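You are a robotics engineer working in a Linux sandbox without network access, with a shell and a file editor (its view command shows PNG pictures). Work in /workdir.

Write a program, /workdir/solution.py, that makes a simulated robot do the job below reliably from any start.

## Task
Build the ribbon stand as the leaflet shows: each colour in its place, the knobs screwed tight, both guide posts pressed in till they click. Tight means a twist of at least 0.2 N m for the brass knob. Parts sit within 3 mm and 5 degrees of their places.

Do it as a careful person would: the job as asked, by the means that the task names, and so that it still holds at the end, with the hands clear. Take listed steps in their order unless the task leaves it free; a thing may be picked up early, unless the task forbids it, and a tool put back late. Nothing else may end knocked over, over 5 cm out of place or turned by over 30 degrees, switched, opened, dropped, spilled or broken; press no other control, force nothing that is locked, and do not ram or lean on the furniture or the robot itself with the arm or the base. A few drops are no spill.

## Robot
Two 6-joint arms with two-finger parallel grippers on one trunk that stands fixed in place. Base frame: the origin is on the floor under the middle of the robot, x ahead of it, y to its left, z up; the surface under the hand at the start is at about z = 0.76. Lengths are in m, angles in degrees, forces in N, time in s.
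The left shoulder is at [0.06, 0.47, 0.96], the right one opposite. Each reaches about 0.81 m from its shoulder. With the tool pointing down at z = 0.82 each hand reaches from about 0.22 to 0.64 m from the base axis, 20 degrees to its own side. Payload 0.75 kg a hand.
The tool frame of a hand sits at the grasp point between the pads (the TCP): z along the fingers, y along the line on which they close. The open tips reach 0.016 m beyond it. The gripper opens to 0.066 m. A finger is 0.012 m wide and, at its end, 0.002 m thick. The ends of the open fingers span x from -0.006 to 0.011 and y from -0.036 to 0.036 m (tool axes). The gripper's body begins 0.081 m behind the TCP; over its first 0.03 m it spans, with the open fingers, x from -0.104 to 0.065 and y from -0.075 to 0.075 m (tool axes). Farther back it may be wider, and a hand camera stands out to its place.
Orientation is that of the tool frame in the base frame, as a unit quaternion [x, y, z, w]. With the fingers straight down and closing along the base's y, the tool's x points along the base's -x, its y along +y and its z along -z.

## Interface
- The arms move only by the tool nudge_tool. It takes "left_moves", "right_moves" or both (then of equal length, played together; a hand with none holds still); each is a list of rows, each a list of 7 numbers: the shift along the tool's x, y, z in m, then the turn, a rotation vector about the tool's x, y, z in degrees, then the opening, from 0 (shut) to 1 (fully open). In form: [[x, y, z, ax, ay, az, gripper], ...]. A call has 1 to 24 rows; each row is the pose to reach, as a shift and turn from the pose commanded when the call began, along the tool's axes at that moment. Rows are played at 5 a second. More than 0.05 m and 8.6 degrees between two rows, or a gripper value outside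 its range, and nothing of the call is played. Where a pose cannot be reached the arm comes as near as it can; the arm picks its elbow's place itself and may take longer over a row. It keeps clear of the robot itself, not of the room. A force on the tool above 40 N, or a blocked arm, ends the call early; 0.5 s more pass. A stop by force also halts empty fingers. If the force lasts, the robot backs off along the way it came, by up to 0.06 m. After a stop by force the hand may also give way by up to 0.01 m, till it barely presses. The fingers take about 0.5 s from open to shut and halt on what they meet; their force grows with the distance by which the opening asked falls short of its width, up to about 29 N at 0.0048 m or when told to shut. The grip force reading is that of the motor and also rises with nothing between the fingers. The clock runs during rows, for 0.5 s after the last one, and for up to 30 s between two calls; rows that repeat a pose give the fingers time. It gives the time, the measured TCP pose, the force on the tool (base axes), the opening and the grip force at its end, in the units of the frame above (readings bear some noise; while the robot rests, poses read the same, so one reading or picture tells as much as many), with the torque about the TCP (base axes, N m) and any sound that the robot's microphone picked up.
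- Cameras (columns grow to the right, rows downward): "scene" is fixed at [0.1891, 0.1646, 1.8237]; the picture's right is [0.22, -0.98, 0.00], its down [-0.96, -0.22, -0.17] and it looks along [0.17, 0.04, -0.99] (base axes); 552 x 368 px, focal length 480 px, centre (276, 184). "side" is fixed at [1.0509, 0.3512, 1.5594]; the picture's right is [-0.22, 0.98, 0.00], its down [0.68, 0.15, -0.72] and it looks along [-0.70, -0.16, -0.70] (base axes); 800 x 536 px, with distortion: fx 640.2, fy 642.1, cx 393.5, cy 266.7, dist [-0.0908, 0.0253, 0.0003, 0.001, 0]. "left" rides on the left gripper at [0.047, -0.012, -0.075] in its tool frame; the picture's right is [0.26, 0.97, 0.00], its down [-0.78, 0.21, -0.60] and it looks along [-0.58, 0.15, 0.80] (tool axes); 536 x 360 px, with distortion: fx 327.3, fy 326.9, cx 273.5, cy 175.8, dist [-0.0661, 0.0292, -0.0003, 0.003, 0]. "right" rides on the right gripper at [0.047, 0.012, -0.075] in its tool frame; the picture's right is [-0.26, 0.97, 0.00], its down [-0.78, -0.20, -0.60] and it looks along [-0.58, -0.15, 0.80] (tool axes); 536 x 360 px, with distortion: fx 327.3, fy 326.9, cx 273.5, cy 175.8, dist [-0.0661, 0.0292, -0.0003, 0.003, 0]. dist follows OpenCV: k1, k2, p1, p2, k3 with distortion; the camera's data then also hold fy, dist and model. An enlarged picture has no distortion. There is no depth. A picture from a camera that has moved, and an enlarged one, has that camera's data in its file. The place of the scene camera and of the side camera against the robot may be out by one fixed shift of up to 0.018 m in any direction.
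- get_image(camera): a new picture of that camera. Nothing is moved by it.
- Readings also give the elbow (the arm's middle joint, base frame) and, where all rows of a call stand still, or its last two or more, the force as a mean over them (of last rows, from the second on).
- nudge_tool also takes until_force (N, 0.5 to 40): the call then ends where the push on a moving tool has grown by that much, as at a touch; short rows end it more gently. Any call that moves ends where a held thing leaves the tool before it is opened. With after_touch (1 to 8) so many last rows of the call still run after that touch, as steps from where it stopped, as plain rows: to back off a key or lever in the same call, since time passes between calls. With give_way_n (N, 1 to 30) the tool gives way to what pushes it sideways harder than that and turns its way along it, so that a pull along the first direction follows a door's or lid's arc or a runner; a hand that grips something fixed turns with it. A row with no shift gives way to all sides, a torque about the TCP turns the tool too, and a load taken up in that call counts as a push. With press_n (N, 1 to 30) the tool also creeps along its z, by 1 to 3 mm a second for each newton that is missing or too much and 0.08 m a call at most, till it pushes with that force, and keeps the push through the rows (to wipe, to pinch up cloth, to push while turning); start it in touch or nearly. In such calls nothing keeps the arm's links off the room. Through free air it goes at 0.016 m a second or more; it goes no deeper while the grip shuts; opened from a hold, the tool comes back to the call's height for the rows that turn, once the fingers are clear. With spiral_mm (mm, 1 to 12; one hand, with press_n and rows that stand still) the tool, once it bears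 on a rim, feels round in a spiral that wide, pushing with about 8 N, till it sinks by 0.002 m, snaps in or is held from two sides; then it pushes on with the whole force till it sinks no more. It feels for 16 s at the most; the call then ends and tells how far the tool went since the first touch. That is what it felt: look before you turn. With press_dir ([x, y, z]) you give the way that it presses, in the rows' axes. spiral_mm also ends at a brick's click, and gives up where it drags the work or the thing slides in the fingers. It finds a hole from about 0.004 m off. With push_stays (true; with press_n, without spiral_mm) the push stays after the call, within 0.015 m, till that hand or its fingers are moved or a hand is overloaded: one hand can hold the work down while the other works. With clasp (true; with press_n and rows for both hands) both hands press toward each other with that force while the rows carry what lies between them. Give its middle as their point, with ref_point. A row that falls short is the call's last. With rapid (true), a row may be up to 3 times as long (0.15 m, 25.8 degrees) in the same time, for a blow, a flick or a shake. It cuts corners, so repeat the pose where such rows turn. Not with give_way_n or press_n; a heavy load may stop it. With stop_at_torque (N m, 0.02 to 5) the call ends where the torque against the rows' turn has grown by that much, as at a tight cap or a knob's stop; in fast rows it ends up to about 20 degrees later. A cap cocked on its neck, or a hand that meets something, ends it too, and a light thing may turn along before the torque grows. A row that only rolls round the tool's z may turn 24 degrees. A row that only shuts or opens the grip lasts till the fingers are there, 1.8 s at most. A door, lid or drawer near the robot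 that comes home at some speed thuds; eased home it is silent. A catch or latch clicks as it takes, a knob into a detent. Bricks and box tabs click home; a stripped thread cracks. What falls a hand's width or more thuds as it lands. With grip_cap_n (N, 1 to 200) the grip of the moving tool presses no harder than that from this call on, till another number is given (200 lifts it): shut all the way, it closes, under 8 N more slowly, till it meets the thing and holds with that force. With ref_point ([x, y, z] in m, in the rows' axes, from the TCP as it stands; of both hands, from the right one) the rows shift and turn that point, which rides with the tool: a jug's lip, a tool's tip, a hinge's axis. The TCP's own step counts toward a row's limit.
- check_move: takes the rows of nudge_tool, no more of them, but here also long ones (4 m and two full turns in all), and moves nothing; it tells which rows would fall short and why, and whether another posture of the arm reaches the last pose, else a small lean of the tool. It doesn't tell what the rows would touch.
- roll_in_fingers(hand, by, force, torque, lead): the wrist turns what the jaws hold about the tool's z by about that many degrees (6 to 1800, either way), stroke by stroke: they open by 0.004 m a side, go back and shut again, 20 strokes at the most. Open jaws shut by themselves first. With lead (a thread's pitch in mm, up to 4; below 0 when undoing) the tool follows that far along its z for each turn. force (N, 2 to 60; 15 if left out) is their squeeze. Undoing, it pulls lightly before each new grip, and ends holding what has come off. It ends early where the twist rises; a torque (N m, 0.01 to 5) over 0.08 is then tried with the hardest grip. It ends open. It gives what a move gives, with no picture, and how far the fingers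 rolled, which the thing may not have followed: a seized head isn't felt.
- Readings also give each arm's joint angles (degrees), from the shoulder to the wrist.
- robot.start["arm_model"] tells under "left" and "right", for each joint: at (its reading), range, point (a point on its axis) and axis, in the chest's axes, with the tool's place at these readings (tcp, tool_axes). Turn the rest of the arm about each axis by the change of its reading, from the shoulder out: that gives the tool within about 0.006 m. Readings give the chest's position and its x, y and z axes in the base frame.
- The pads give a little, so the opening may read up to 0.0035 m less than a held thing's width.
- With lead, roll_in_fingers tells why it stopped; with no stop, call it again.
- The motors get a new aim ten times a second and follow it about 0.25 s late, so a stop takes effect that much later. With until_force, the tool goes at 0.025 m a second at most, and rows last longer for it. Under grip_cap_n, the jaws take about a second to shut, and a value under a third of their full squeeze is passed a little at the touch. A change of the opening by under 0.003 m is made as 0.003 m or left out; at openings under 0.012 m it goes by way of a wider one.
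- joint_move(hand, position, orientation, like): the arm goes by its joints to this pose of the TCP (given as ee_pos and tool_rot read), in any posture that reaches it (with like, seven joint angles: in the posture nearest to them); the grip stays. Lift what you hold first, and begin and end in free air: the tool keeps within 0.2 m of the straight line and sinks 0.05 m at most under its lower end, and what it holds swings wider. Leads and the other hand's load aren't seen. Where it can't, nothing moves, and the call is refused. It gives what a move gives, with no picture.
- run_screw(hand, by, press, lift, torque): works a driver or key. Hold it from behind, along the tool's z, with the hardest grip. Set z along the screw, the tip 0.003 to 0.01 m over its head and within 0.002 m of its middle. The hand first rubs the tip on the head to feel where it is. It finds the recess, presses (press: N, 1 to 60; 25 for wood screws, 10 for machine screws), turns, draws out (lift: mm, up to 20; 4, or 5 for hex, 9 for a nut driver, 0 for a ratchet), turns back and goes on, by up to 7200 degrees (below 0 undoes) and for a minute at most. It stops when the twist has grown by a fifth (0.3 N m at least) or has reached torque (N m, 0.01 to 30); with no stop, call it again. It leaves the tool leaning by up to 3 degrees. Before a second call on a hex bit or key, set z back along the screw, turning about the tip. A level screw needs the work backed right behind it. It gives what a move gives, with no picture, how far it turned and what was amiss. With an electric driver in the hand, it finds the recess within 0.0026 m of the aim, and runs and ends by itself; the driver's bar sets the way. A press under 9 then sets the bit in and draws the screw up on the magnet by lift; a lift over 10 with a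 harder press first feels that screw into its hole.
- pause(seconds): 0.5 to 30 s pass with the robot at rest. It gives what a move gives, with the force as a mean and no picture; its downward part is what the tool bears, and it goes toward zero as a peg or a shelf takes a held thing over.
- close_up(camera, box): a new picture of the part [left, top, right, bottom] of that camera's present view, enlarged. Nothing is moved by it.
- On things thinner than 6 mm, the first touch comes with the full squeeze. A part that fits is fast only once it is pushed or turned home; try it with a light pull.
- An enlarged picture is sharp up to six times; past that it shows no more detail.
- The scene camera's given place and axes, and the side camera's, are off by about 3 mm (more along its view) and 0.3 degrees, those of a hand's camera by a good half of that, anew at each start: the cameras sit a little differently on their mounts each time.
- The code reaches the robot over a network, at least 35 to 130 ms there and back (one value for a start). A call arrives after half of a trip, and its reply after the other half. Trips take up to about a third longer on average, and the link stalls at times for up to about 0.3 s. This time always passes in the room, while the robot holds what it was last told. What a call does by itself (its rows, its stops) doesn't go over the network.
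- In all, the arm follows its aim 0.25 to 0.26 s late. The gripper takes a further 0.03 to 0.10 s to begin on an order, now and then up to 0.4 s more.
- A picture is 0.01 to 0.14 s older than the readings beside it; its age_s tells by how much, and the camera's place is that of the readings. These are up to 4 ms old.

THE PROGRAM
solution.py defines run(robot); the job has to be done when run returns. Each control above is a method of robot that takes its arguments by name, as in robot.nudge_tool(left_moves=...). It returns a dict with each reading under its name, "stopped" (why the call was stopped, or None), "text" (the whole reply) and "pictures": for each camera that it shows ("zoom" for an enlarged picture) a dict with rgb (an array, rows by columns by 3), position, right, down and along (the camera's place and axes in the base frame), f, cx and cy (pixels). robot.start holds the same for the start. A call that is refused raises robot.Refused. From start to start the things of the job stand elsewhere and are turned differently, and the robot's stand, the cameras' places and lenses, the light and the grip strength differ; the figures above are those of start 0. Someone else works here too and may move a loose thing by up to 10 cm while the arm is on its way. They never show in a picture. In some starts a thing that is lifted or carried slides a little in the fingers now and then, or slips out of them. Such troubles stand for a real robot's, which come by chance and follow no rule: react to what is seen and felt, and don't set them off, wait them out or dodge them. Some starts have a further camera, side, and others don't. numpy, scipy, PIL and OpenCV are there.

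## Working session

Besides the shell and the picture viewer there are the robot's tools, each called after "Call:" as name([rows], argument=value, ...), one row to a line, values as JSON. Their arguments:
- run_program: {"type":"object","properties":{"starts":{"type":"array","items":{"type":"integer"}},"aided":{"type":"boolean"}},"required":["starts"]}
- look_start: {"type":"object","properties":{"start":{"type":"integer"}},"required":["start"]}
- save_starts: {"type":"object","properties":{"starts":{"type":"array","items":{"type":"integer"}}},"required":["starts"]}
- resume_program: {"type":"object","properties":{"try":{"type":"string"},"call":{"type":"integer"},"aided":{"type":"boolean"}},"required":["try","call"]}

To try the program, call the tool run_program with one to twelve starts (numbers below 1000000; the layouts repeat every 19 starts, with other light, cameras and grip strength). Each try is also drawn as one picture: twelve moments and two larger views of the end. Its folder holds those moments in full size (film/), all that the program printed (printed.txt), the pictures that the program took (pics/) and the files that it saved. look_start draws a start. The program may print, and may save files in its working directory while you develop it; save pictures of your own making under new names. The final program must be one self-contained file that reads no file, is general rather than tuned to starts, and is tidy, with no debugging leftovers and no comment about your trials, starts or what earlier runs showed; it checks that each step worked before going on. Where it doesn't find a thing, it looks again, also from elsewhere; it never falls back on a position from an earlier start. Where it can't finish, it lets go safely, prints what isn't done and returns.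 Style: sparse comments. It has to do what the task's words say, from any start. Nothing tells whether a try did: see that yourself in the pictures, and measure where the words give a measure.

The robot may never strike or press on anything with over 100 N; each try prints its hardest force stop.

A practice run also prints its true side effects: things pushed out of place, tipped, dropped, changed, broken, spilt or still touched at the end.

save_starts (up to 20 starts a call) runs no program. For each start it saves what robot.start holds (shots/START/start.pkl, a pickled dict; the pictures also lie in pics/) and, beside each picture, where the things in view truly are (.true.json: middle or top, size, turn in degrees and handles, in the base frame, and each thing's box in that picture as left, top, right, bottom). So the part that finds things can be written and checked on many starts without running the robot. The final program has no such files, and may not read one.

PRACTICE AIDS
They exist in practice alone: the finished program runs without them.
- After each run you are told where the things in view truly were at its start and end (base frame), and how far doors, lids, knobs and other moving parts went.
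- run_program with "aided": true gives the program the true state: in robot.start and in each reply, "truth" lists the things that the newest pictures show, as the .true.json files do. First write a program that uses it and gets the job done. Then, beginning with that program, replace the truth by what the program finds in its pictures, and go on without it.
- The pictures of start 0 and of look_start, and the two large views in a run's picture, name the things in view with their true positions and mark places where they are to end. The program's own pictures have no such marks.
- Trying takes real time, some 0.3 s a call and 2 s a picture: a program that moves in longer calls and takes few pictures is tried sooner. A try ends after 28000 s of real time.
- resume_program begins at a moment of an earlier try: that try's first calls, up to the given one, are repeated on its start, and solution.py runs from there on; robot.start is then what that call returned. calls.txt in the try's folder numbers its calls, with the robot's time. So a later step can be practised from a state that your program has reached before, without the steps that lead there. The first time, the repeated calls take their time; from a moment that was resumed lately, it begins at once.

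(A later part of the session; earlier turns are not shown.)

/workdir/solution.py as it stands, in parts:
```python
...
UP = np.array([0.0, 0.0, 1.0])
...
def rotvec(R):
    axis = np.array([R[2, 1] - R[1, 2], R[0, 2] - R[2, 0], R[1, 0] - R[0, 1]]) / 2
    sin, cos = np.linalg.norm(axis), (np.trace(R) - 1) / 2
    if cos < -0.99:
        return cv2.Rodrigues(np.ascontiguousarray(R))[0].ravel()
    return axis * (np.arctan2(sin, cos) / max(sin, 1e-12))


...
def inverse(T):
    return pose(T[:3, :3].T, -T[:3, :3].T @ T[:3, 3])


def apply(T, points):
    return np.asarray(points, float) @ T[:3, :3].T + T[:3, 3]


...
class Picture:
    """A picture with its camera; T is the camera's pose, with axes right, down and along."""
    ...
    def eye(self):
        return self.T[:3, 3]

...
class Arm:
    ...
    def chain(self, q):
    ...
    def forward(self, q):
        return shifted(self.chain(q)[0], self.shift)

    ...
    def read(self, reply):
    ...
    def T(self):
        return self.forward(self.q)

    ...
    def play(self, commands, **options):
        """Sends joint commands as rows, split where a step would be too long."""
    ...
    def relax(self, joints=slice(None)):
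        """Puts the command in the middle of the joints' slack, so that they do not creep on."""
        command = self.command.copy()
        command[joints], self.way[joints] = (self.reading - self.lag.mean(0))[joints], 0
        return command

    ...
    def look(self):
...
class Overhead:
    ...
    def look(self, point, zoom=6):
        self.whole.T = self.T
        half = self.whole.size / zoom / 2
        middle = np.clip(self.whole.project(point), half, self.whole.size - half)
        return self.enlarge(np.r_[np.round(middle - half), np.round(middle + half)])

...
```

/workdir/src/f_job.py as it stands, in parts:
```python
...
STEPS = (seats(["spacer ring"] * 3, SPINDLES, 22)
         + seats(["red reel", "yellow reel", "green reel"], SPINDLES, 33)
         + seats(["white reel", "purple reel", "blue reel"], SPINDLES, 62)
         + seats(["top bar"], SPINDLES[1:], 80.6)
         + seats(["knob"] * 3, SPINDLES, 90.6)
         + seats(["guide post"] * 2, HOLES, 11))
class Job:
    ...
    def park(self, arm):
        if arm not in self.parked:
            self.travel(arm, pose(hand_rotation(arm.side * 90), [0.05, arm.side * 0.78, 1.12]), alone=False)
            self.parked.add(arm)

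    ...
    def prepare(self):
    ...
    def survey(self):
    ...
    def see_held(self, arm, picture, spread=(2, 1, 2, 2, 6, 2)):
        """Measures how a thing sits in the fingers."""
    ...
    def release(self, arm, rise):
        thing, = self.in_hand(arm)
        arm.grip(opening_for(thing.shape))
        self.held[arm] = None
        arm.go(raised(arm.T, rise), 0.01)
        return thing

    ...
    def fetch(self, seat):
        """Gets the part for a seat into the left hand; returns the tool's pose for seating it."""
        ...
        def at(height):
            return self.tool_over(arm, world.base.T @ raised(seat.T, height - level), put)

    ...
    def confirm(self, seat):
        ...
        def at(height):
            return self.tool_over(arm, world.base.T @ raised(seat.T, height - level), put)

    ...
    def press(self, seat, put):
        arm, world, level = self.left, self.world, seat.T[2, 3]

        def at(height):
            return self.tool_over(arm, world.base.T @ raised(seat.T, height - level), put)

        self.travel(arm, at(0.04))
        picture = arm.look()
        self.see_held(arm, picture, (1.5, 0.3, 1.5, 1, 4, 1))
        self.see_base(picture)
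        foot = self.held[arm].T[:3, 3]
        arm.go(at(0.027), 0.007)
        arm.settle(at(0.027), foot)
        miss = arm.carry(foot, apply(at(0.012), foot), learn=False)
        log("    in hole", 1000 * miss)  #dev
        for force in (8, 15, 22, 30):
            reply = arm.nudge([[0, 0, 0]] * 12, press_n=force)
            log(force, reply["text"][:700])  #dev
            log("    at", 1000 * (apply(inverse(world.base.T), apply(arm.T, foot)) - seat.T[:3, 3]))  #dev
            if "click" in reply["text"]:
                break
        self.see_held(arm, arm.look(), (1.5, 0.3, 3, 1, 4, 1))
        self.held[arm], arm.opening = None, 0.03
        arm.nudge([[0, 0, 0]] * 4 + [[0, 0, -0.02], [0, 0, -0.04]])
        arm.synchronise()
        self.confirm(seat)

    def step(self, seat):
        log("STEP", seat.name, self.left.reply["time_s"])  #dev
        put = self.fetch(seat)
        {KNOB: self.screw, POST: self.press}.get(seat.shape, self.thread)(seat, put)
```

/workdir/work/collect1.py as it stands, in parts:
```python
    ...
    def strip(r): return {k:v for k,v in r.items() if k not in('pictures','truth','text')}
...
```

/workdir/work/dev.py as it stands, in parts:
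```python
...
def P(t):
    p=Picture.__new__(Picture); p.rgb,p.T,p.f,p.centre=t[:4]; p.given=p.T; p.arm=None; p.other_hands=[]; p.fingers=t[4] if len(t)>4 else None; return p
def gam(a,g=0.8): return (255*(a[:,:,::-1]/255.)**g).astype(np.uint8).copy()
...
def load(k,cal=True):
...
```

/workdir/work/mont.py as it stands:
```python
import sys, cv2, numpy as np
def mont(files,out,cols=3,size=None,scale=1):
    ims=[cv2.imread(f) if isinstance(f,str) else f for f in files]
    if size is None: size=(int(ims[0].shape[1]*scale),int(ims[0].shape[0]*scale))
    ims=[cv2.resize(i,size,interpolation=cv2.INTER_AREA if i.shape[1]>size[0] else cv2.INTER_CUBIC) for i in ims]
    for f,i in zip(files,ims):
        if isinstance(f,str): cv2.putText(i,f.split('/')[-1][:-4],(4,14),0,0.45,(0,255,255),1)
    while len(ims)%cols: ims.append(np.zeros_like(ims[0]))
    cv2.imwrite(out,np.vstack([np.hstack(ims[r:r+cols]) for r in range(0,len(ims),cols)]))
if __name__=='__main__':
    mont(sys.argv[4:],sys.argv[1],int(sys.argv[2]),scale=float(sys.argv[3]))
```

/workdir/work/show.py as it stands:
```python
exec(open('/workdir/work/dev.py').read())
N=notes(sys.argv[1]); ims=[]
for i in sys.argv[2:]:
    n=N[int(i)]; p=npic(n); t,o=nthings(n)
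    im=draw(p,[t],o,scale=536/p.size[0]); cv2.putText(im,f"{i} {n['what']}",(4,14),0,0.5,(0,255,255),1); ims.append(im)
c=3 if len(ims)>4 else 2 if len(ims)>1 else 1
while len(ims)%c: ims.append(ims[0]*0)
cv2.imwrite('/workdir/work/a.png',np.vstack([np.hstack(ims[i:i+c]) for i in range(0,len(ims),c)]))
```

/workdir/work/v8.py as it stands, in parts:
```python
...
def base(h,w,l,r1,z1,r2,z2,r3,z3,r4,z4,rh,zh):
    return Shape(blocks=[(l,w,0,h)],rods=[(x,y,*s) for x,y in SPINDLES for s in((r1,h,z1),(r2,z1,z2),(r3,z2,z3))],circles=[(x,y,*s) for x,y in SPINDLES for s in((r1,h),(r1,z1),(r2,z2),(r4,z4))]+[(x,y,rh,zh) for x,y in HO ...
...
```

```bash
cd /workdir; sed -n 1,200p runs/019_start1935/log.txt | cut -c1-200 | tail -n 130
```

```text
    settle [-0.77 -0.28 -6.62] -0.23
    settle [-0.76 -0.3  -6.74] -0.23
    settle [-0.37  1.13 -6.91] 0.06
    settle [-0.11 -0.2  -7.03] -0.08
     turned 495 j6 -164.6 lag 0.64 tq -0.08 w 26.1 [ 3.1  1.8 19.6]
     back j6 165.0 lag -0.04 tq -0.02 w 40.2 [ 3.6  2.3 20.3]
  #19 knob 0.53 [-0.6 -0.4  1.7] [  1.6  -0.5 -25.3] G [-0.9  1.8 30. ] [ 0.06 -0.02 -1.  ] w 40.2
      local [1.73 1.49 8.72] spin 10.1 in hand 19.9
    settle [-1.63 -0.96 -0.3 ] -0.07
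    settle [-0.91  0.07 -0.15] 0.7
    settle [-1.04 -0.11 -0.28] 0.7
    settle [-0.24 -1.37 -0.34] 1.05
    settle [-0.43 -0.37 -0.42] 1.53
     turned 825 j6 -165.0 lag 0.23 tq -0.02 w 25.2 [ 4.5  3.1 11.6]
     back j6 165.2 lag -0.13 tq -0.01 w 40.2 [ 4.8  2.9 12.1]
  #20 knob 0.42 [0.7 1.2 0.4] [ 0.3  0.  -2.6] G [-0.6  3.7 22.1] [ 0.08 -0.01 -1.  ] w 40.2
      local [2.18 0.14 8.35] spin 12.7 in hand 18.8
    settle [-0.6  -0.57 -0.56] -0.03
    settle [-0.38 -0.21 -0.44] 0.43
     turned 1156 j6 -165.0 lag 0.72 tq -0.02 w 26.4 [ 4.   0.6 11.4]
     back j6 165.2 lag 0.12 tq -0.00 w 40.5 [ 4.3  1.2 12.3]
  #21 knob 0.54 [-0.9 -0.4  1.8] [  3.   -0.3 -33.5] G [-1.5  1.6 24. ] [ 0.09 -0.01 -1.  ] w 40.5
      local [1.58 0.73 6.45] spin 1.3 in hand 29.7
    settle [-1.3  -0.97 -0.57] -0.04
    settle [-0.8   0.11 -0.53] 0.56
    settle [-1.13 -0.06 -0.65] 0.58
    settle [ 0.73 -1.11 -0.71] 0.92
    settle [ 0.15 -0.52 -0.99] 1.41
     turned 1487 j6 -165.1 lag 0.52 tq -0.06 w 26.4 [ 4.2  1.3 10. ]
     back j6 164.9 lag -0.04 tq -0.03 w 40.5 [ 5.3  1.4 10.9]
  #22 knob 0.64 [-0.1 -0.5  2.4] [  2.5  -0.2 -25.6] G [-2.4  1.4 24.9] [ 0.1  -0.01 -0.99] w 40.5
      local [1.87 1.17 4.04] spin 27.0 in hand 4.7
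    settle [-1.14 -0.8   0.01] 0.07
    settle [-1.06 -0.18  0.04] 0.58
    settle [-1.13 -0.49  0.06] 0.7
    settle [ 0.43 -0.44 -0.02] 0.94
     turned 1816 j6 -164.2 lag 1.03 tq -0.08 w 26.7 [1.4 2.6 6.3]
     back j6 164.8 lag -0.29 tq 0.03 w 39.6 [1.9 2.6 7.3]
  #23 knob 0.56 [-1.3 -1.4  0.5] [  2.3  -0.  -25.2] G [ 0.2  0.4 22.4] [ 0.1   0.   -0.99] w 39.6
      local [0.95 2.82 3.33] spin 7.4 in hand 25.0
    settle [-0.24 -0.42 -1.06] -0.01
     turned 2147 j6 -165.7 lag 0.08 tq -0.04 w 26.4 [1.2 2.8 2.9]
     back j6 164.8 lag -0.36 tq 0.05 w 40.5 [2.1 2.2 3.5]
  #24 knob 0.66 [-1.5  0.1  1.1] [  2.1  -0.1 -21.5] G [-1.1  0.2 19.6] [ 0.1   0.   -0.99] w 40.5
      local [-0.43  2.99  2.1 ] spin 29.0 in hand 3.6
    settle [-1.1   0.28 -0.24] 0.0
    settle [-1.1   0.2  -0.34] 0.26
    settle [ 0.96 -0.11 -0.49] 0.4
    settle [ 0.73  0.03 -0.71] 0.42
    settle [-1.53  0.41 -1.06] 0.38
    settle [-1.17 -0.9  -1.05] 0.26
    settle [ 0.5  -1.21 -0.91] 0.74
    settle [ 0.52  0.46 -1.52] 0.74
  HEARD left 504.7 {} stopped in row 8 (left hand): the torque grew by the amount asked; the commanded pose is now the measured one []
     turned 2184 j6 128.0 lag 0.00 tq 0.13 w 26.4 [-0.1  0.8  5.1]
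     seated j6 128.4 lag 0.38 tq 0.04 w 26.4 [-0.2  0.7  5.2]
  #25 knob 0.63 [ 0.2  0.7 -0.1] [ 0.7 -0.6 -9.1] G [-0.3 -0.  21.3] [ 0.09 -0.05 -0.99] w 26.4
      local [-0.83  2.38  2.23] spin 38.2 in hand 3.5
     tighten j6 127.7 lag 2.15 tq -0.29 w 26.4 [-0.2  0.6  5.2]
     tighten j6 125.1 lag 2.05 tq -0.31 w 26.4 [-0.1  0.3  5.1]
     tighten j6 122.9 lag 2.39 tq -0.39 w 26.4 [-0.1  0.1  5.1]
     tighten j6 120.1 lag 2.08 tq -0.35 w 26.7 [-0.   0.1  5.1]
     rest j6 119.7 lag 1.66 tq -0.23 w 26.4 [-0.1  0.1  5.1]
  #26 knob 0.65 [-0.  -0.2  0.4] [-0.6  0.3  5.9] G [-1.1 -0.2 21.6] [ 0.09 -0.06 -0.99] w 26.4
      local [-0.68  2.47  1.82] spin 32.2 in hand 1.4
     tighten j6 117.9 lag 2.38 tq -0.43 w 26.7 [-0.  -0.2  5.1]
     tighten j6 114.6 lag 1.53 tq -0.20 w 26.4 [-0.4 -0.9  5.3]
     tighten j6 112.2 lag 1.71 tq -0.27 w 26.4 [-0.4 -1.   5.3]
     tighten j6 109.8 lag 1.72 tq -0.36 w 26.4 [-0.5 -1.2  5.2]
     rest j6 109.6 lag 1.55 tq -0.30 w 26.4 [-0.4 -1.2  5.3]
  #27 knob 0.60 [-0.7  0.3 -0.2] [-0.2  0.2  2.1] G [-2.8 -0.2 21.5] [ 0.07 -0.08 -0.99] w 26.4
      local [-1.28  2.94  1.88] spin 30.0 in hand 38.4
     tighten j6 107.4 lag 1.88 tq -0.29 w 26.1 [-0.5 -1.6  5.3]
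     tighten j6 104.9 lag 1.84 tq -0.35 w 26.1 [-0.5 -2.   5.2]
     tighten j6 101.9 lag 1.32 tq -0.18 w 25.5 [-0.5 -2.7  5.2]
     tighten j6 99.8 lag 1.79 tq -0.17 w 25.5 [-0.6 -2.9  5.2]
     rest j6 99.6 lag 1.52 tq -0.22 w 25.2 [-0.6 -2.9  5.2]
  #28 knob 0.69 [-1.3  0.2 -0.5] [ 0.2 -0.1 -2. ] G [-5.7  0.3 20.9] [ 0.06 -0.09 -0.99] w 25.2
      local [-1.82  4.13  2.28] spin 32.0 in hand 26.3
     open j6 100.0 lag 0.56 tq -0.03 w 40.2 [ 0.8 -2.8  8. ]
  #29 knob 0.64 [-1.   1.2  1.9] [-0.1  0.2  1.1] G [-7.2  3.1 25.3] [ 0.07 -0.1  -0.99] w 40.2
      local [-3.02  4.7   0.18] spin 30.9 in hand 27.9
  #30 fit base 0.59 [-3.3  2.8 -0.8] [-0.2 -0.  -2.6] 
  #31 fit knob 0.55 [0.  0.4 0.4] [-0.  -0.5 -4.8] 
  seated True [-0.04  0.41  0.45] 0.4
STEP guide post 531.8
  handover -90 2.5 1.2
  #32 fit guide post 0.66 [-1.6  1.7  3. ] [1.  0.8 0.1] 
  #33 fit knob 0.72 [-2.3  1.8  0.4] [ 1.3  0.8 -0.3] 
  #34 fit guide post 0.73 [ 0.3 -0.3  0.6] [-0.6 -0.5  0. ] 
    settle [-1.81  0.44  0.  ] 0.12
    settle [-0.32  1.3  -0.36] -0.52
    settle [-1.21  1.37 -0.58] -0.55
    settle [-0.81  0.6  -1.17] -1.16
    settle [-0.32  1.1  -1.42] -1.31
    settle [-0.33  0.29 -1.89] -0.21
    down [ 1.74 -1.11  4.35]
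    trimmed [ 2.13 -0.82  4.25]
TROUBLE the fingers do not get down round the guide post
  found long board [(np.float64(0.57), [378.0, 613.0, 763.0])]
  found short board [(np.float64(0.46), [393.0, 53.0, 769.0])]
  found base [(np.float64(0.42), [404.0, 340.0, 807.0])]
  found top bar []
  found red reel [(np.float64(0.61), [323.0, 618.0, 779.0])]
  found yellow reel [(np.float64(0.55), [272.0, 531.0, 775.0])]
  found green reel [(np.float64(0.6), [307.0, 757.0, 775.0])]
  found white reel [(np.float64(0.53), [483.0, 103.0, 775.0])]
  found purple reel [(np.float64(0.65), [303.0, 138.0, 773.0])]
  found blue reel [(np.float64(0.64), [404.0, 116.0, 773.0])]
  found spacer ring [(np.float64(0.6), [390.0, 566.0, 770.0]), (np.float64(0.57), [380.0, 789.0, 764.0]), (np.float64(0.32), [474.0, 754.0, 765.0])]
  found knob [(np.float64(0.66), [360.0, 8.0, 776.0]), (np.float64(0.63), [437.0, 20.0, 776.0])]
  found guide post [(np.float64(0.32), [357.0, -54.0, 768.0]), (np.float64(0.28), [460.0, -27.0, 774.0])]
STEP guide post 540.1
  #35 fit base 0.63 [-0.8  0.2  2. ] [-0.2  0.3 -0.2] 
  handover -90 2.4 1.2
  #36 fit guide post 0.67 [-1.4  1.8  3. ] [0.7 0.5 0.1] 
  #37 fit knob 0.73 [-2.   2.6  1.1] [ 2.6  1.5 -0.6] 
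  #38 fit guide post 0.73 [ 0.1 -0.3  0.6] [-0.5 -0.4 -0.1] 
    settle [-0.89 -0.53  0.  ] 0.07
    settle [0.07 0.27 0.47] -0.06
    down [ 1.49 -0.35  4.65]
    trimmed [ 1.7  -0.2   4.46]
TROUBLE the fingers do not get down round the guide post
Traceback (most recent call last):
  File "solution.py", line 1612, in run
    job.step(seat)
    ~~~~~~~~^^^^^^
  File "solution.py", line 1576, in step
    put = self.fetch(seat)
  File "solution.py", line 1438, in fetch
```

```bash
cd /workdir; cat > work/devlog.py <<'EOF'


import pickle, time, traceback, os, re, io
np.set_printoptions(precision=2, suppress=True, linewidth=170)
LOG = open("log.txt", "w")
NOTES = []
DATA = []
def log(*a):
    print(*a, file=LOG, flush=True)
class Counted:
    def __init__(self, robot, count=0, start=None):
        self._r, self.count, self.start, self.Refused, self.time = robot, count, start or robot.start, robot.Refused, 0
    def __getattr__(self, name):
        f = getattr(self._r, name)
        def call(**k):
            self.count += 1
            reply = f(**k)
            self.time = reply.get("time_s", self.time)
            if name not in ("close_up", "get_image"):
                odd = [l for l in reply.get("text", "").split("\n") if l.strip() and not re.match(r"(left_|right_|time_s|chest |left joints|right joints)", l)]
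                keys = {k: v for k, v in reply.items() if not re.match(r"(left_|right_|time_s|chest |text|pictures|stopped|truth)", k)}
                if odd or keys:
                    log("  HEARD", self.count, reply.get("time_s"), [l[:150] for l in odd], keys)
            return reply
        return call
def heard(arm, reply):
    pass
def note(what, picture, thing, T, support, others, arm=None):
    new = thing.at(T)
    R = arm.T[:3, :3] if arm else np.eye(3)
    d = (new.middle - thing.middle) @ R * 1000
    a = np.degrees(rotvec(T[:3, :3] @ thing.T[:3, :3].T)) @ R
    extra = ""
    if arm:
        G = inverse(arm.T) @ T
        extra = "G %s %s w %.1f" % (np.round(G[:3, 3] * 1000, 1), np.round(G[:3, 2], 3), arm.width * 1000)
    log("  #%d" % len(NOTES), what, "%.2f" % support, np.round(d, 1), np.round(a, 1), extra)
    NOTES.append(dict(what=what, jpg=cv2.imencode(".jpg", picture.rgb, [1, 93])[1], T=picture.T, f=picture.f, centre=picture.centre,
                      hands=([(picture.arm.forward(picture.joints + picture.arm.offset), picture.opening)] if picture.arm else []) + picture.other_hands, thing=(thing.name, thing.T, T), others=[(o.name, o.T) for o in others]))
def keep(what, picture):
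    log("  #%d" % len(NOTES), what)
    NOTES.append(dict(what=what, jpg=cv2.imencode(".jpg", picture.rgb, [1, 90])[1], T=picture.T, f=picture.f, centre=picture.centre, hands=[], thing=None, others=[]))
def finish():
    pickle.dump(NOTES, open("notes.pkl", "wb"))
    if DATA: pickle.dump(DATA, open("data.pkl", "wb"))
def named():
    G = globals()
    table = {n: v for n, v in G.items() if isinstance(v, Shape) or (isinstance(v, type) and n in ("Job", "Arm", "World", "Thing", "Hold", "Overhead", "Picture"))}
    table.update({"step%d" % k: s for k, s in enumerate(STEPS)})
    return table
def snapshot(job, label, *extra):
    table = {id(v): n for n, v in named().items()}
    table[id(job.robot)] = "robot"; table[id(job.reference)] = "reference"
    class P(pickle.Pickler):
        def persistent_id(self, o):
            return table.get(id(o))
        def reducer_override(self, o):
            if id(type(o)) in table:
                d = {k: v for k, v in o.__dict__.items() if k not in ("smooth", "finger_faces", "hidden")}
                if "reply" in d: d["reply"] = {k: v for k, v in d["reply"].items() if k != "pictures"}
                return object.__new__, (type(o),), d
            return NotImplemented
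    if not os.path.exists("ref.pkl"):
        r = job.reference
        pickle.dump(dict(start=job.robot.start, jpg=cv2.imencode(".jpg", r.rgb, [1, 97])[1], d={k: getattr(r, k) for k in ("given", "T", "f", "centre", "arm", "joints", "opening", "other_hands")}), open("ref.pkl", "wb"))
    b = io.BytesIO(); P(b).dump((job, extra))
    open("snap%d.pkl" % job.robot.count, "wb").write(b.getvalue())
    log("  SNAP", job.robot.count, label, job.robot.time)
def restore(robot, run, count):
    ref = pickle.load(open("/workdir/runs/%s/ref.pkl" % run, "rb"))
    r = Picture.__new__(Picture); r.__dict__.update(ref["d"]); r.rgb = cv2.imdecode(ref["jpg"], 1)
    table = named(); table.update(robot=Counted(robot, count, ref["start"]), reference=r)
    class U(pickle.Unpickler):
        def persistent_load(self, n):
            return table[n]
    return U(open("/workdir/runs/%s/snap%d.pkl" % (run, count), "rb")).load()
EOF
cat > work/t1.py <<'EOF'
def run(robot):
    robot = Counted(robot)
    job = Job(robot)
    try:
        job.prepare()
        job.survey()
        for seat in STEPS[13:]:
            for attempt in range(2):
                try:
                    job.step(seat)
                    break
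                except Trouble as e:
                    log("TROUBLE", e); print(e)
                    if job.held[job.left] or job.held[job.right] or attempt: raise
                    job.survey()
        job.park(job.left)
    except Exception:
        log(traceback.format_exc())
    finish()
EOF
python - <<'EOF'
import re
s=open('/workdir/src/f_job.py').read()
a=s.index('        for force in (8, 15, 22, 30):'); b=s.index('    def step(self, seat):')
s=s[:a]+'''        snapshot(self, "in hole", seat, put)  #dev
        def state(what):
            r = arm.reply
            DATA.append((arm.q, arm.reading, arm.command, r["left_contact_force"], r.get("left_mean force"), r["left_ft_torque"], arm.chain(arm.reading)[1]))
            log("    ", what, "lag", arm.command - arm.reading if arm.command is not None else None, arm.force, r["left_ft_torque"], "w %.1f" % (1000 * arm.width),
                np.round(1000 * (apply(inverse(world.base.T), apply(arm.T, foot)) - seat.T[:3, 3]), 1))
        state("start")
        for k in range(7):
            jac = arm.chain(arm.q)[1]
            tau = jac[:3].T @ -UP + jac[3:].T @ np.cross(arm.T[:3, :3] @ foot, -UP)
            arm.play([arm.command + 3 * tau / [1.4, 1.4, 1.4, 0.15, 0.15, 0.15]] * 3)
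            state(k)
        arm.play([arm.relax()] * 3)
        state("relaxed")
        self.see_held(arm, arm.look(), (1.5, 0.3, 3, 1, 4, 1))
        self.release(arm, 0.03)
        self.confirm(seat)

'''+s[b:]
s=s.replace('''        put = self.fetch(seat)
''','''        snapshot(self, "step", seat)  #dev
        put = self.fetch(seat)
        snapshot(self, "fetched", seat, put)  #dev
''')
open('/workdir/src/f_job.py','w').write(s)
EOF
cat src/*.py work/devlog.py work/t1.py > solution.py; python -c "import ast;ast.parse(open('solution.py').read())"; grep -n "post" shots/0/*.true.json 2>/dev/null | head -3; ls shots | head -30
```

```text
0
1
10
11
12
13
14
15
16
17
18
2
3
4
5
6
7
8
9
```

Call:
run_program(starts=[1921,1913])

```text
start 1921: the program ran to its end; ended at 326 s after 178 calls; force stops 0; side effects: rs guide is still touched; picture: runs/020_start1921/film.png
truly, at the start (base frame, m): ribbon stand base middle [0.405, 0.278, 0.808], turned 172.0 degrees; spacer ring middle [0.395, 0.618, 0.773], turned 71.0 degrees; wide red reel middle [0.318, 0.608, 0.782], turned -90.0 degrees; narrow white reel middle [0.507, 0.086, 0.776], turned 35.0 degrees; spacer ring middle [0.39, 0.8, 0.765], turned 166.0 degrees; wide yellow reel middle [0.271, 0.741, 0.781], turned -125.0 degrees; narrow purple reel middle [0.341, -0.076, 0.775], turned -144.0 degrees; spacer ring middle [0.401, 0.476, 0.773], turned 47.0 degrees; wide green reel middle [0.362, 0.687, 0.782], turned -90.0 degrees; narrow blue reel middle [0.4, 0.094, 0.776], turned -90.0 degrees; top bar middle [0.448, 0.608, 0.781], turned -90.0 degrees; brass knob middle [0.286, 0.038, 0.778], turned 148.0 degrees; brass knob middle [0.317, 0.111, 0.778], turned 28.0 degrees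; brass knob middle [0.339, 0.058, 0.778], turned -135.0 degrees; guide post middle [0.435, -0.01, 0.776], turned 66.0 degrees; guide post middle [0.473, -0.117, 0.768], turned 97.0 degrees
truly, at the end (base frame, m): ribbon stand base middle [0.404, 0.278, 0.808], turned 172.0 degrees; spacer ring middle [0.395, 0.618, 0.773], turned 71.0 degrees; wide red reel middle [0.318, 0.608, 0.782], turned -90.0 degrees; narrow white reel middle [0.507, 0.086, 0.776], turned 35.0 degrees; spacer ring middle [0.39, 0.8, 0.765], turned 166.0 degrees; wide yellow reel middle [0.271, 0.741, 0.781], turned -125.0 degrees; narrow purple reel middle [0.341, -0.076, 0.775], turned -144.0 degrees; spacer ring middle [0.401, 0.476, 0.773], turned 47.0 degrees; wide green reel middle [0.362, 0.687, 0.782], turned -90.0 degrees; narrow blue reel middle [0.4, 0.094, 0.776], turned -90.0 degrees; top bar middle [0.448, 0.608, 0.781], turned -90.0 degrees; brass knob middle [0.286, 0.038, 0.778], turned 148.0 degrees; brass knob middle [0.317, 0.111, 0.778], turned 28.0 degrees; brass knob middle [0.339, 0.058, 0.778], turned -135.0 degrees; guide post middle [0.447, 0.314, 0.801], turned 122.0 degrees; guide post middle [0.473, -0.117, 0.768], turned 97.0 degrees
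the guide post is not in the fingers

start 1913: the program ran to its end; ended at 254 s after 138 calls; force stops 0; side effects: none; picture: runs/020_start1913/film.png
truly, at the start (base frame, m): ribbon stand base middle [0.472, 0.291, 0.808], turned 25.0 degrees; spacer ring middle [0.507, 0.806, 0.765], turned 127.0 degrees; wide red reel middle [0.342, 0.627, 0.782], turned 0.0 degrees; narrow white reel middle [0.559, 0.125, 0.776], turned -175.0 degrees; spacer ring middle [0.425, 0.713, 0.773], turned 33.0 degrees; wide yellow reel middle [0.363, 0.487, 0.782], turned 7.0 degrees; narrow purple reel middle [0.372, 0.105, 0.776], turned -93.0 degrees; spacer ring middle [0.486, 0.478, 0.771], turned 14.0 degrees; wide green reel middle [0.338, 0.758, 0.782], turned 37.0 degrees; narrow blue reel middle [0.452, 0.101, 0.776], turned -93.0 degrees; top bar middle [0.494, 0.625, 0.781], turned -90.0 degrees; brass knob middle [0.395, 0.038, 0.778], turned 172.0 degrees; brass knob middle [0.525, -0.053, 0.778], turned -18.0 degrees; brass knob middle [0.515, -0.004, 0.778], turned 96.0 degrees; guide post middle [0.46, -0.005, 0.776], turned -168.0 degrees; guide post middle [0.515, 0.071, 0.776], turned -136.0 degrees
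truly, at the end (base frame, m): ribbon stand base middle [0.472, 0.291, 0.808], turned 25.0 degrees; spacer ring middle [0.507, 0.806, 0.765], turned 127.0 degrees; wide red reel middle [0.342, 0.627, 0.782], turned 0.0 degrees; narrow white reel middle [0.559, 0.125, 0.776], turned -175.0 degrees; spacer ring middle [0.425, 0.713, 0.773], turned 33.0 degrees; wide yellow reel middle [0.363, 0.487, 0.782], turned 7.0 degrees; narrow purple reel middle [0.372, 0.105, 0.776], turned -93.0 degrees; spacer ring middle [0.486, 0.478, 0.771], turned 14.0 degrees; wide green reel middle [0.338, 0.758, 0.782], turned 37.0 degrees; narrow blue reel middle [0.452, 0.101, 0.776], turned -93.0 degrees; top bar middle [0.494, 0.625, 0.781], turned -90.0 degrees; brass knob middle [0.395, 0.038, 0.778], turned 172.0 degrees; brass knob middle [0.525, -0.053, 0.778], turned -18.0 degrees; brass knob middle [0.515, -0.004, 0.778], turned 96.0 degrees; guide post middle [0.46, -0.002, 0.776], turned 102.0 degrees; guide post middle [0.594, -0.002, 0.768], turned -37.0 degrees
the guide post is not in the fingers
```

```bash
cd /workdir; cut -c1-220 runs/020_start1921/log.txt | sed -n 15,100p | grep -v settle; echo ------; cut -c1-220 runs/020_start1913/log.txt | sed -n 15,100p | grep -v settle
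```

```text
  HEARD 49 71.5 [] {"right joints allow a turn about the tool's z of": [90.0, -250.0]}
  HEARD 52 78.1 [] {"right joints allow a turn about the tool's z of": [140.0, -200.0]}
  HEARD 53 81.7 [] {"right joints allow a turn about the tool's z of": [170.0, -170.0]}
  HEARD 54 87.2 [] {"left joints allow a turn about the tool's z of": [70.0, -270.0]}
  HEARD 55 89.6 [] {"left joints allow a turn about the tool's z of": [40.0, -300.0]}
  HEARD 58 93.2 [] {"left joints allow a turn about the tool's z of": [20.0, -320.0]}
  HEARD 61 99.0 [] {"left joints allow a turn about the tool's z of": [160.0, -180.0]}
  HEARD 64 103.8 [] {"left joints allow a turn about the tool's z of": [270.0, -70.0]}
  HEARD 67 110.5 [] {"left joints allow a turn about the tool's z of": [80.0, -260.0]}
  HEARD 68 111.3 [] {"left joints allow a turn about the tool's z of": [80.0, -260.0]}
  HEARD 71 117.0 [] {"left joints allow a turn about the tool's z of": [220.0, -120.0]}
  HEARD 74 123.6 [] {"left joints allow a turn about the tool's z of": [320.0, -30.0]}
  HEARD 75 124.8 [] {"left joints allow a turn about the tool's z of": [320.0, -20.0]}
  HEARD 78 131.5 [] {"left joints allow a turn about the tool's z of": [230.0, -110.0]}
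  HEARD 79 136.9 [] {"left joints allow a turn about the tool's z of": [130.0, -210.0]}
  HEARD 80 138.9 [] {"left joints allow a turn about the tool's z of": [110.0, -230.0]}
  HEARD 83 143.5 [] {"left joints allow a turn about the tool's z of": [200.0, -140.0]}
  HEARD 86 150.0 [] {"left joints allow a turn about the tool's z of": [290.0, -50.0]}
  HEARD 89 156.7 [] {"left joints allow a turn about the tool's z of": [190.0, -150.0]}
  HEARD 90 162.2 [] {"left joints allow a turn about the tool's z of": [100.0, -240.0]}
  HEARD 91 163.8 [] {"left joints allow a turn about the tool's z of": [80.0, -260.0]}
  HEARD 94 168.4 [] {"left joints allow a turn about the tool's z of": [180.0, -160.0]}
  HEARD 97 173.6 [] {"left joints allow a turn about the tool's z of": [240.0, -100.0]}
calibration 6138 0.42 [-0.03  0.25 -0.15 -0.01  1.17 -3.21  0.86  0.96 -0.22 -0.11  0.04  0.04 -0.01  0.12 -0.09 -0.29  0.06  0.13  0.65  0.91  2.84 -1.39 -0.53 -2.76 -0.24 -0.13 -0.07  0.01
 -0.13  0.11  3.09  1.85 -8.03 -0.13  0.09 -0.08 -1.86]
  HEARD 100 208.3 [] {"left joints allow a turn about the tool's z of": [170.0, -170.0]}
  found long board [(np.float64(0.59), [370.0, 608.0, 760.0])]
  found short board [(np.float64(0.48), [397.0, 30.0, 768.0])]
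  found base [(np.float64(0.62), [402.0, 278.0, 806.0])]
  found top bar [(np.float64(0.58), [444.0, 609.0, 777.0])]
  found red reel [(np.float64(0.67), [314.0, 609.0, 778.0])]
  found yellow reel [(np.float64(0.6), [269.0, 745.0, 771.0])]
  found green reel [(np.float64(0.72), [359.0, 688.0, 777.0])]
  found white reel [(np.float64(0.56), [504.0, 86.0, 774.0])]
  found purple reel [(np.float64(0.49), [339.0, -79.0, 766.0])]
  found blue reel [(np.float64(0.7), [397.0, 93.0, 772.0])]
  found spacer ring [(np.float64(0.67), [398.0, 477.0, 768.0]), (np.float64(0.66), [392.0, 619.0, 768.0]), (np.float64(0.63), [386.0, 801.0, 762.0])]
  found knob [(np.float64(0.64), [314.0, 110.0, 776.0]), (np.float64(0.63), [283.0, 37.0, 775.0]), (np.float64(0.49), [336.0, 57.0, 775.0])]
  found guide post [(np.float64(0.38), [432.0, -10.0, 773.0]), (np.float64(0.36), [470.0, -117.0, 765.0])]
STEP guide post 208.3
  SNAP 116 step 208.3
  HEARD 117 225.9 [] {"left joints allow a turn about the tool's z of": [180.0, -160.0]}
  HEARD 118 228.6 [] {"left joints allow a turn about the tool's z of": [180.0, -160.0]}
  #0 fit base 0.82 [-0.7  0.5  1.7] [ 0.   0.2 -0.1] 
  handover -90 0.5 1.2
  HEARD 121 236.2 [] {"left joints allow a turn about the tool's z of": [170.0, -170.0]}
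  HEARD 122 238.8 [] {"left joints allow a turn about the tool's z of": [170.0, -170.0]}
  HEARD 123 244.4 [] {"right joints allow a turn about the tool's z of": [180.0, -160.0]}
  HEARD 124 248.2 [] {"right joints allow a turn about the tool's z of": [190.0, -160.0]}
  #1 fit guide post 0.77 [0.2 0.8 0.1] [-0.3  0.1 -0.2] 
  #2 fit blue reel 0.85 [-0.1  3.1  1.1] [ 0.8  0.5 -0. ] 
  HEARD 127 251.1 [] {"right joints allow a turn about the tool's z of": [190.0, -160.0]}
  #3 fit guide post 0.81 [ 0.1 -0.4  0.5] [-0.4  0.2 -0.1] 
  HEARD 130 253.4 [] {"right joints allow a turn about the tool's z of": [190.0, -160.0]}
  HEARD 131 254.6 [] {"right joints allow a turn about the tool's z of": [190.0, -160.0]}
    down [-0.74  0.09  1.2 ]
  HEARD 132 255.6 [] {"right joints allow a turn about the tool's z of": [190.0, -160.0]}
    trimmed [-0.01  0.73  0.59]
  HEARD 133 257.0 [] {"right joints allow a turn about the tool's z of": [190.0, -160.0]}
  gripped 0.0104 32.2
  HEARD 134 258.4 [] {"right joints allow a turn about the tool's z of": [190.0, -160.0]}
  #4 held guide post 0.73 [ 0.2 -0.6 -0.8] [-0.   1.6  0.2] G [27.8 -0.5  8.6] [-1.   -0.01  0.02] w 10.4
  HEARD 137 264.6 [] {"right joints allow a turn about the tool's z of": [270.0, -70.0]}
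  #5 held guide post 0.82 [ 0.2 -0.1 -0.3] [ 0.  -0.2  0.3] G [28.  -0.4  8.4] [-1.   -0.01  0.01] w 10.7
  HEARD 140 271.3 [] {"left joints allow a turn about the tool's z of": [100.0, -240.0]}
  HEARD 141 274.9 [] {"left joints allow a turn about the tool's z of": [60.0, -290.0]}
  #6 offered post 0.63 [-0.3 -0.8 -0.8] [0.4 0.2 0. ] 
  HEARD 144 277.8 [] {"left joints allow a turn about the tool's z of": [60.0, -280.0]}
  #7 offered post 0.71 [-0.3 -0.2  0.2] [-0.1 -0.1 -0. ] 
  HEARD 147 280.0 [] {"left joints allow a turn about the tool's z of": [60.0, -280.0]}
  HEARD 148 281.2 [] {"left joints allow a turn about the tool's z of": [60.0, -280.0]}
    at cap [ 0.19 -2.82  0.46]
  HEARD 149 282.3 [] {"left joints allow a turn about the tool's z of": [60.0, -280.0]}
  HEARD 150 283.3 [] {"left joints allow a turn about the tool's z of": [60.0, -290.0]}
  HEARD 151 284.7 [] {"left joints allow a turn about the tool's z of": [60.0, -290.0]}
  gripped 0.0144 [-1.14 -0.9   0.37]
  HEARD 152 286.1 [] {"right joints allow a turn about the tool's z of": [270.0, -70.0]}
  HEARD 153 287.7 [] {"right joints allow a turn about the tool's z of": [270.0, -70.0]}
  HEARD 154 293.3 [] {"right joints allow a turn about the tool's z of": [200.0, -140.0]}
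  HEARD 155 296.2 [] {"right joints allow a turn about the tool's z of": [180.0, -170.0]}
  #8 held guide post 0.75 [0.3 0.7 0.1] [-2.1  3.5  0. ] G [ 6.9  2.3 61.6] [-0.07 -0.03 -1.  ] w 14.4
------
  HEARD 44 64.0 [] {"right joints allow a turn about the tool's z of": [170.0, -170.0]}
  HEARD 47 70.0 [] {"right joints allow a turn about the tool's z of": [90.0, -250.0]}
  HEARD 50 76.5 [] {"right joints allow a turn about the tool's z of": [140.0, -200.0]}
  HEARD 51 80.0 [] {"right joints allow a turn about the tool's z of": [170.0, -170.0]}
  HEARD 52 85.4 [] {"left joints allow a turn about the tool's z of": [70.0, -270.0]}
  HEARD 53 87.8 [] {"left joints allow a turn about the tool's z of": [40.0, -300.0]}
  HEARD 56 91.3 [] {"left joints allow a turn about the tool's z of": [20.0, -320.0]}
  HEARD 59 97.0 [] {"left joints allow a turn about the tool's z of": [160.0, -180.0]}
  HEARD 62 101.7 [] {"left joints allow a turn about the tool's z of": [270.0, -70.0]}
  HEARD 65 108.2 [] {"left joints allow a turn about the tool's z of": [80.0, -260.0]}
  HEARD 66 109.0 [] {"left joints allow a turn about the tool's z of": [80.0, -260.0]}
  HEARD 69 114.5 [] {"left joints allow a turn about the tool's z of": [220.0, -120.0]}
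  HEARD 72 121.0 [] {"left joints allow a turn about the tool's z of": [320.0, -30.0]}
  HEARD 73 122.1 [] {"left joints allow a turn about the tool's z of": [320.0, -20.0]}
  HEARD 76 128.6 [] {"left joints allow a turn about the tool's z of": [230.0, -110.0]}
  HEARD 77 134.0 [] {"left joints allow a turn about the tool's z of": [130.0, -210.0]}
  HEARD 78 136.0 [] {"left joints allow a turn about the tool's z of": [110.0, -230.0]}
  HEARD 81 140.3 [] {"left joints allow a turn about the tool's z of": [200.0, -140.0]}
  HEARD 84 146.6 [] {"left joints allow a turn about the tool's z of": [290.0, -50.0]}
  HEARD 87 153.1 [] {"left joints allow a turn about the tool's z of": [190.0, -150.0]}
  HEARD 88 158.4 [] {"left joints allow a turn about the tool's z of": [100.0, -240.0]}
  HEARD 89 160.0 [] {"left joints allow a turn about the tool's z of": [80.0, -260.0]}
  HEARD 92 164.5 [] {"left joints allow a turn about the tool's z of": [180.0, -160.0]}
  HEARD 95 169.6 [] {"left joints allow a turn about the tool's z of": [240.0, -100.0]}
calibration 3850 0.72 [ 0.9   0.28 -0.45 -3.71  0.86 -3.09 -0.28  0.56 -0.73 -0.03 -0.1  -0.05  0.04 -0.23  0.04  1.55 -0.24  0.34 -3.19 -2.51 -1.15  0.75 -1.77  0.67  0.03  0.07  0.04 -0.04
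  0.22 -0.04  4.59  9.46 -3.73 -0.07  0.1   0.56 -0.4 ]
  HEARD 98 204.2 [] {"left joints allow a turn about the tool's z of": [170.0, -170.0]}
  found long board [(np.float64(0.59), [419.0, 628.0, 763.0])]
  found short board [(np.float64(0.49), [450.0, 40.0, 772.0])]
  found base [(np.float64(0.59), [473.0, 294.0, 808.0])]
  found top bar [(np.float64(0.49), [493.0, 629.0, 780.0])]
  found red reel [(np.float64(0.63), [341.0, 630.0, 781.0])]
  found yellow reel [(np.float64(0.6), [363.0, 490.0, 784.0])]
  found green reel [(np.float64(0.6), [336.0, 761.0, 782.0])]
  found white reel [(np.float64(0.53), [561.0, 130.0, 780.0])]
  found purple reel [(np.float64(0.65), [374.0, 108.0, 776.0])]
  found blue reel [(np.float64(0.64), [454.0, 104.0, 776.0])]
  found spacer ring [(np.float64(0.63), [424.0, 717.0, 771.0]), (np.float64(0.59), [505.0, 811.0, 764.0]), (np.float64(0.44), [485.0, 480.0, 765.0])]
  found knob [(np.float64(0.59), [529.0, -50.0, 779.0]), (np.float64(0.57), [397.0, 40.0, 779.0]), (np.float64(0.56), [517.0, -1.0, 779.0])]
  found guide post [(np.float64(0.3), [462.0, -1.0, 777.0]), (np.float64(0.28), [518.0, 75.0, 777.0])]
STEP guide post 204.2
  SNAP 112 step 204.2
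  HEARD 113 220.7 [] {"left joints allow a turn about the tool's z of": [220.0, -120.0]}
  HEARD 114 223.6 [] {"left joints allow a turn about the tool's z of": [240.0, -110.0]}
  #0 fit base 0.70 [-0.7  0.5  1.2] [-0.2 -0.3 -0.1] 
  relay left -90 6.0 [359.99   5.01 775.6 ]
  HEARD 117 232.7 [] {"left joints allow a turn about the tool's z of": [100.0, -240.0]}
  HEARD 118 235.5 [] {"left joints allow a turn about the tool's z of": [70.0, -270.0]}
  #1 fit guide post 0.54 [-1.4  0.5 -1.2] [ 0.9 -1.  -0. ] 
  #2 fit white reel nan [-1.4  0.6 -0.1] [ 0.1 -0.1  0. ] 
  #3 fit blue reel nan [0. 0. 0.] [0. 0. 0.] 
  #4 fit knob 0.56 [-1.2  1.  -0.4] [ 0.3 -0.  -0.1] 
  #5 fit guide post 0.55 [-1.8 -1.  -1.6] [ 1.  -5.4  1.3] 
  HEARD 121 238.3 [] {"left joints allow a turn about the tool's z of": [80.0, -270.0]}
  #6 fit guide post 0.65 [-0.1  0.2  0.1] [ 0.1 -0.1  0.2] 
  HEARD 124 240.5 [] {"left joints allow a turn about the tool's z of": [80.0, -260.0]}
  HEARD 125 241.5 [] {"left joints allow a turn about the tool's z of": [80.0, -260.0]}
  HEARD 126 242.6 [] {"left joints allow a turn about the tool's z of": [80.0, -260.0]}
    down [0.63 0.47 3.3 ]
  HEARD 127 243.6 [] {"left joints allow a turn about the tool's z of": [80.0, -260.0]}
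    trimmed [1.07 0.24 3.13]
  HEARD 128 244.6 [] {"left joints allow a turn about the tool's z of": [80.0, -260.0]}
  HEARD 129 245.5 [] {"left joints allow a turn about the tool's z of": [80.0, -260.0]}
  HEARD 130 246.5 [] {"left joints allow a turn about the tool's z of": [80.0, -260.0]}
  HEARD 131 247.5 [] {"left joints allow a turn about the tool's z of": [80.0, -260.0]}
  HEARD 132 248.4 [] {"left joints allow a turn about the tool's z of": [80.0, -260.0]}
  HEARD 133 249.4 [] {"left joints allow a turn about the tool's z of": [80.0, -260.0]}
  HEARD 134 250.4 [] {"left joints allow a turn about the tool's z of": [80.0, -260.0]}
  HEARD 135 251.7 [] {"left joints allow a turn about the tool's z of": [80.0, -260.0]}
  gripped 0.0095 33.3
  HEARD 136 253.1 ['stopped in row 3 (left hand): the held thing left the tool; the commanded pose is now the measured one'] {"left joints allow a turn about the tool's z of": [80.0, -270.0]}
TROUBLE the guide post is not in the fingers
Traceback (most recent call last):
  File "solution.py", line 1671, in run
    job.step(seat)
    ~~~~~~~~^^^^^^
```

```bash
cd /workdir; sed -i 's/(left_|right_|time_s|chest |text|pictures|stopped|truth)/(left_|right_|time_s|chest |text|pictures|stopped|truth|left joints|right joints)/' work/devlog.py; grep -v "joints allow a turn about the tool's z of\": \[[-0-9., ]*\]}$" runs/020_start1921/log.txt | sed -n '/^  #8/,$p' | cut -c1-220; grep -h HEARD runs/020_start1921/log.txt | grep -v "\[\] {" | cut -c1-250; python work/show.py 020_start1913 1 5 6
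```

```text
  #8 held guide post 0.75 [0.3 0.7 0.1] [-2.1  3.5  0. ] G [ 6.9  2.3 61.6] [-0.07 -0.03 -1.  ] w 14.4
  SNAP 157 fetched 297.3
  #9 held guide post 0.73 [-0.3 -0.2  0.1] [-0.2  0.7  0. ] G [ 7.   2.2 61.7] [-0.09 -0.03 -1.  ] w 14.4
  #10 fit base 0.80 [ 0.1 -0.2  0. ] [0.  0.1 0. ] 
    settle [ 0.53 -0.64  1.61] -0.06
    settle [ 0.22 -0.54  1.81] -0.16
    settle [0.36 0.95 2.11] -0.18
    settle [0.36 0.95 2.21] -0.18
    settle [-0.54 -1.18  2.12] -0.54
    settle [-0.19  0.21  1.72] -0.4
    in hole [ 0.7  -0.19 -0.45]
  SNAP 168 in hole 315.1
     start lag [-0.06 -0.23  0.01  0.19 -0.03 -0.09] [ 2.2 -1.2  3.6] [0.11, 0.2, 0.03] w 14.4 [-0.7  0.1  0.6]
     0 lag [0.01 0.41 0.41 0.03 0.26 0.  ] [ 1.7 -0.7  9.2] [-0.05, -0.22, -0.02] w 14.4 [ 1.3 -0.6 -2. ]
     1 lag [-0.01  0.91  0.43  0.01  0.54 -0.14] [ 6.5 -2.3 12.4] [0.08, 0.19, 0.05] w 11.9 [ 6.4 -1.9 -7. ]
     2 lag [ 0.01  1.44  0.84  0.04  0.65 -0.09] [ 6.6 -2.8 16.6] [-0.03, -0.2, -0.04] w 11.3 [  8.7  -3.1 -10.1]
     3 lag [-0.03  2.28  1.24 -0.02  0.78 -0.27] [ 7.2 -3.2 22.9] [-0.24, -0.2, 0.01] w 11.2 [  9.7  -3.1 -10.8]
     4 lag [-0.1   1.02  0.6  -0.08  0.75 -0.09] [ 8.3 -3.7 12. ] [-0.06, -0.05, 0.05] w 7.0 [ 27.   -6.8 -30.2]
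     5 lag [-0.06  1.4   0.75 -0.12  0.47  0.16] [11.3 -6.  17.1] [0.08, 0.21, -0.01] w 5.9 [ 31.4  -8.2 -34.3]
     6 lag [-0.05  2.2   1.18 -0.16  0.24  0.14] [10.1 -6.4 24.5] [0.04, 0.15, -0.01] w 5.9 [ 31.4  -8.3 -34.5]
     relaxed lag [-0.03 -1.04 -0.16  0.15  0.17 -0.21] [ 4.3 -1.7  0.2] [0.1, 0.34, -0.01] w 6.0 [ 29.4  -7.9 -34.2]
TROUBLE the guide post is not in the fingers
Traceback (most recent call last):
  File "solution.py", line 1671, in run
    job.step(seat)
    ~~~~~~~~^^^^^^
  File "solution.py", line 1585, in step
    {KNOB: self.screw, POST: self.press}.get(seat.shape, self.thread)(seat, put)
    ~~~~~~~~~~~~~~~~~~~~~~~~~~~~~~~~~~~~~~~~~~~~~~~~~~~~~~~~~~~~~~~~~^^^^^^^^^^^
  File "solution.py", line 1576, in press
    self.see_held(arm, arm.look(), (1.5, 0.3, 3, 1, 4, 1))
    ~~~~~~~~~~~~~^^^^^^^^^^^^^^^^^^^^^^^^^^^^^^^^^^^^^^^^^
  File "solution.py", line 1216, in see_held
    raise Trouble("the %s is not in the fingers" % held.name)
<run_path>.Trouble: the guide post is not in the fingers
Traceback (most recent call last):
  File "/workdir/work/show.py", line 5, in <module>
    im=draw(p,[t],o,scale=536/p.size[0]); cv2.putText(im,f"{i} {n['what']}",(4,14),0,0.5,(0,255,255),1); ims.append(im)
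  File "<string>", line 49, in draw
  File "/workdir/src/a_core.py", line 156, in screened
    for faces in self.finger_faces:
                 ^^^^^^^^^^^^^^^^^
  File "/workdir/src/a_core.py", line 151, in finger_faces
    return [ConvexHull(corners).equations for corners in self.fingers(0)]
                                                         ~~~~~~~~~~~~^^^
TypeError: 'NoneType' object is not callable
```

View /workdir/work/a.png

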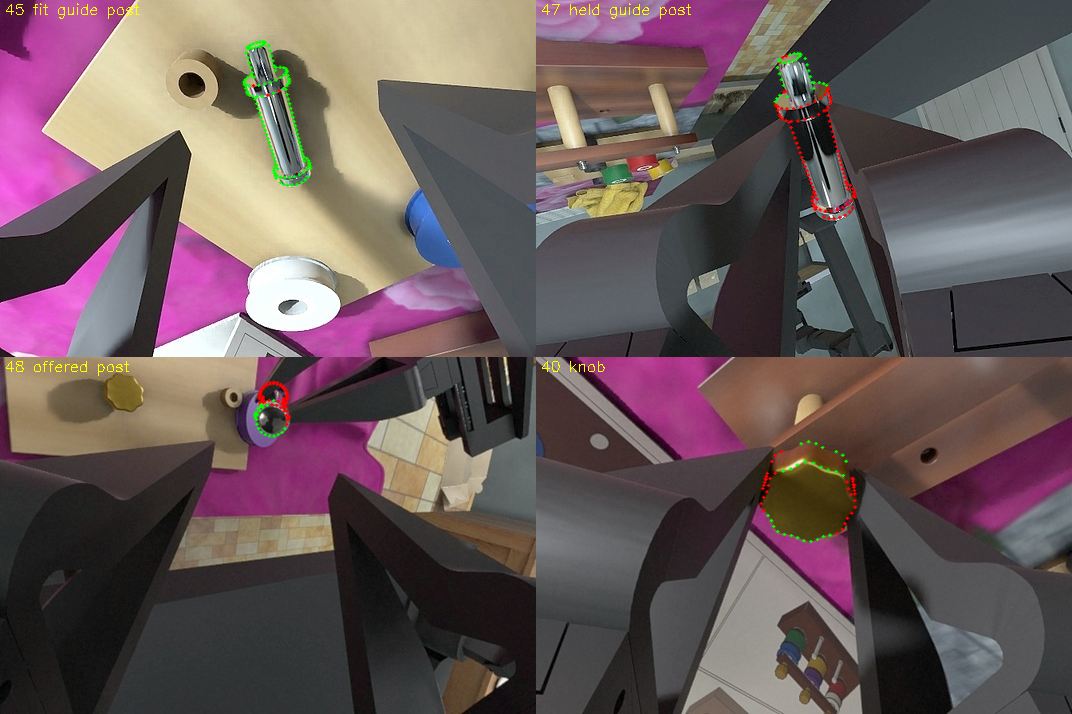

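```bash
cd /workdir; sed -i 's/; p.fingers=t\[4\] if len(t)>4 else None; return p/; return p/' work/dev.py; python work/show.py 020_start1913 1 5 6; cat > work/k1.py <<'EOF'
exec(open('/workdir/work/dev.py').read())
D=pickle.load(open(sys.argv[1],'rb'))
X=np.array([d[2]-d[1] for d in D]); Y=np.array([-(d[6].T@np.r_[d[3],d[5]]) for d in D])
for j in range(6):
    a=np.polyfit(X[:,j],Y[:,j],1); print(j,a,np.std(np.polyval(a,X[:,j])-Y[:,j]),np.ptp(X[:,j]))
EOF
python work/k1.py runs/020_start1921/data.pkl; grep -v "joints allow a turn about the tool's z of\": \[[-0-9., ]*\]}$" runs/020_start1913/log.txt | sed -n '/^  #6/,$p' | cut -c1-220 | head -30
```

```text
0 [ 3.3  -0.05] 0.27765040938347973 0.10668430945198182
1 [3.47 3.18] 0.5487938827589691 3.3229485005933057
2 [6.25 2.22] 0.9145978876299314 1.400419644894015
3 [ 1.08 -0.17] 0.08438027642304809 0.3574394043919833
4 [1.95 0.67] 0.4935524932263702 0.8105194516846623
5 [ 0.07 -0.  ] 0.031118733812632703 0.4251260943671742
  #6 fit guide post 0.65 [-0.1  0.2  0.1] [ 0.1 -0.1  0.2] 
    settle [ 0.99 -1.25  0.  ] 0.07
    settle [-0.64  0.04 -1.6 ] 0.32
    down [0.63 0.47 3.3 ]
    trimmed [1.07 0.24 3.13]
    settle [-1.07 -0.24 -3.13] 0.52
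    settle [-0.64 -0.59 -3.48] 0.83
    settle [-1.4  -0.41 -3.77] 0.98
    settle [-0.68  1.32 -4.99] 1.07
    settle [-1.89  1.72 -6.77] 1.09
    settle [-1.83 -0.35 -7.14] 0.89
    settle [-1.68  0.39 -7.35] 1.23
    settle [-0.38 -0.22 -8.45] 1.41
  gripped 0.0095 33.3
TROUBLE the guide post is not in the fingers
Traceback (most recent call last):
  File "solution.py", line 1671, in run
    job.step(seat)
    ~~~~~~~~^^^^^^
  File "solution.py", line 1583, in step
    put = self.fetch(seat)
  File "solution.py", line 1438, in fetch
    self.hand_over(thing)
    ~~~~~~~~~~~~~~^^^^^^^
  File "solution.py", line 1376, in hand_over
    post = self.relay(post, right, wanted[:1] + wanted[4:5])
  File "solution.py", line 1342, in relay
    self.pick(arm, thing, hold, tool)
    ~~~~~~~~~^^^^^^^^^^^^^^^^^^^^^^^^
  File "solution.py", line 1272, in pick
```

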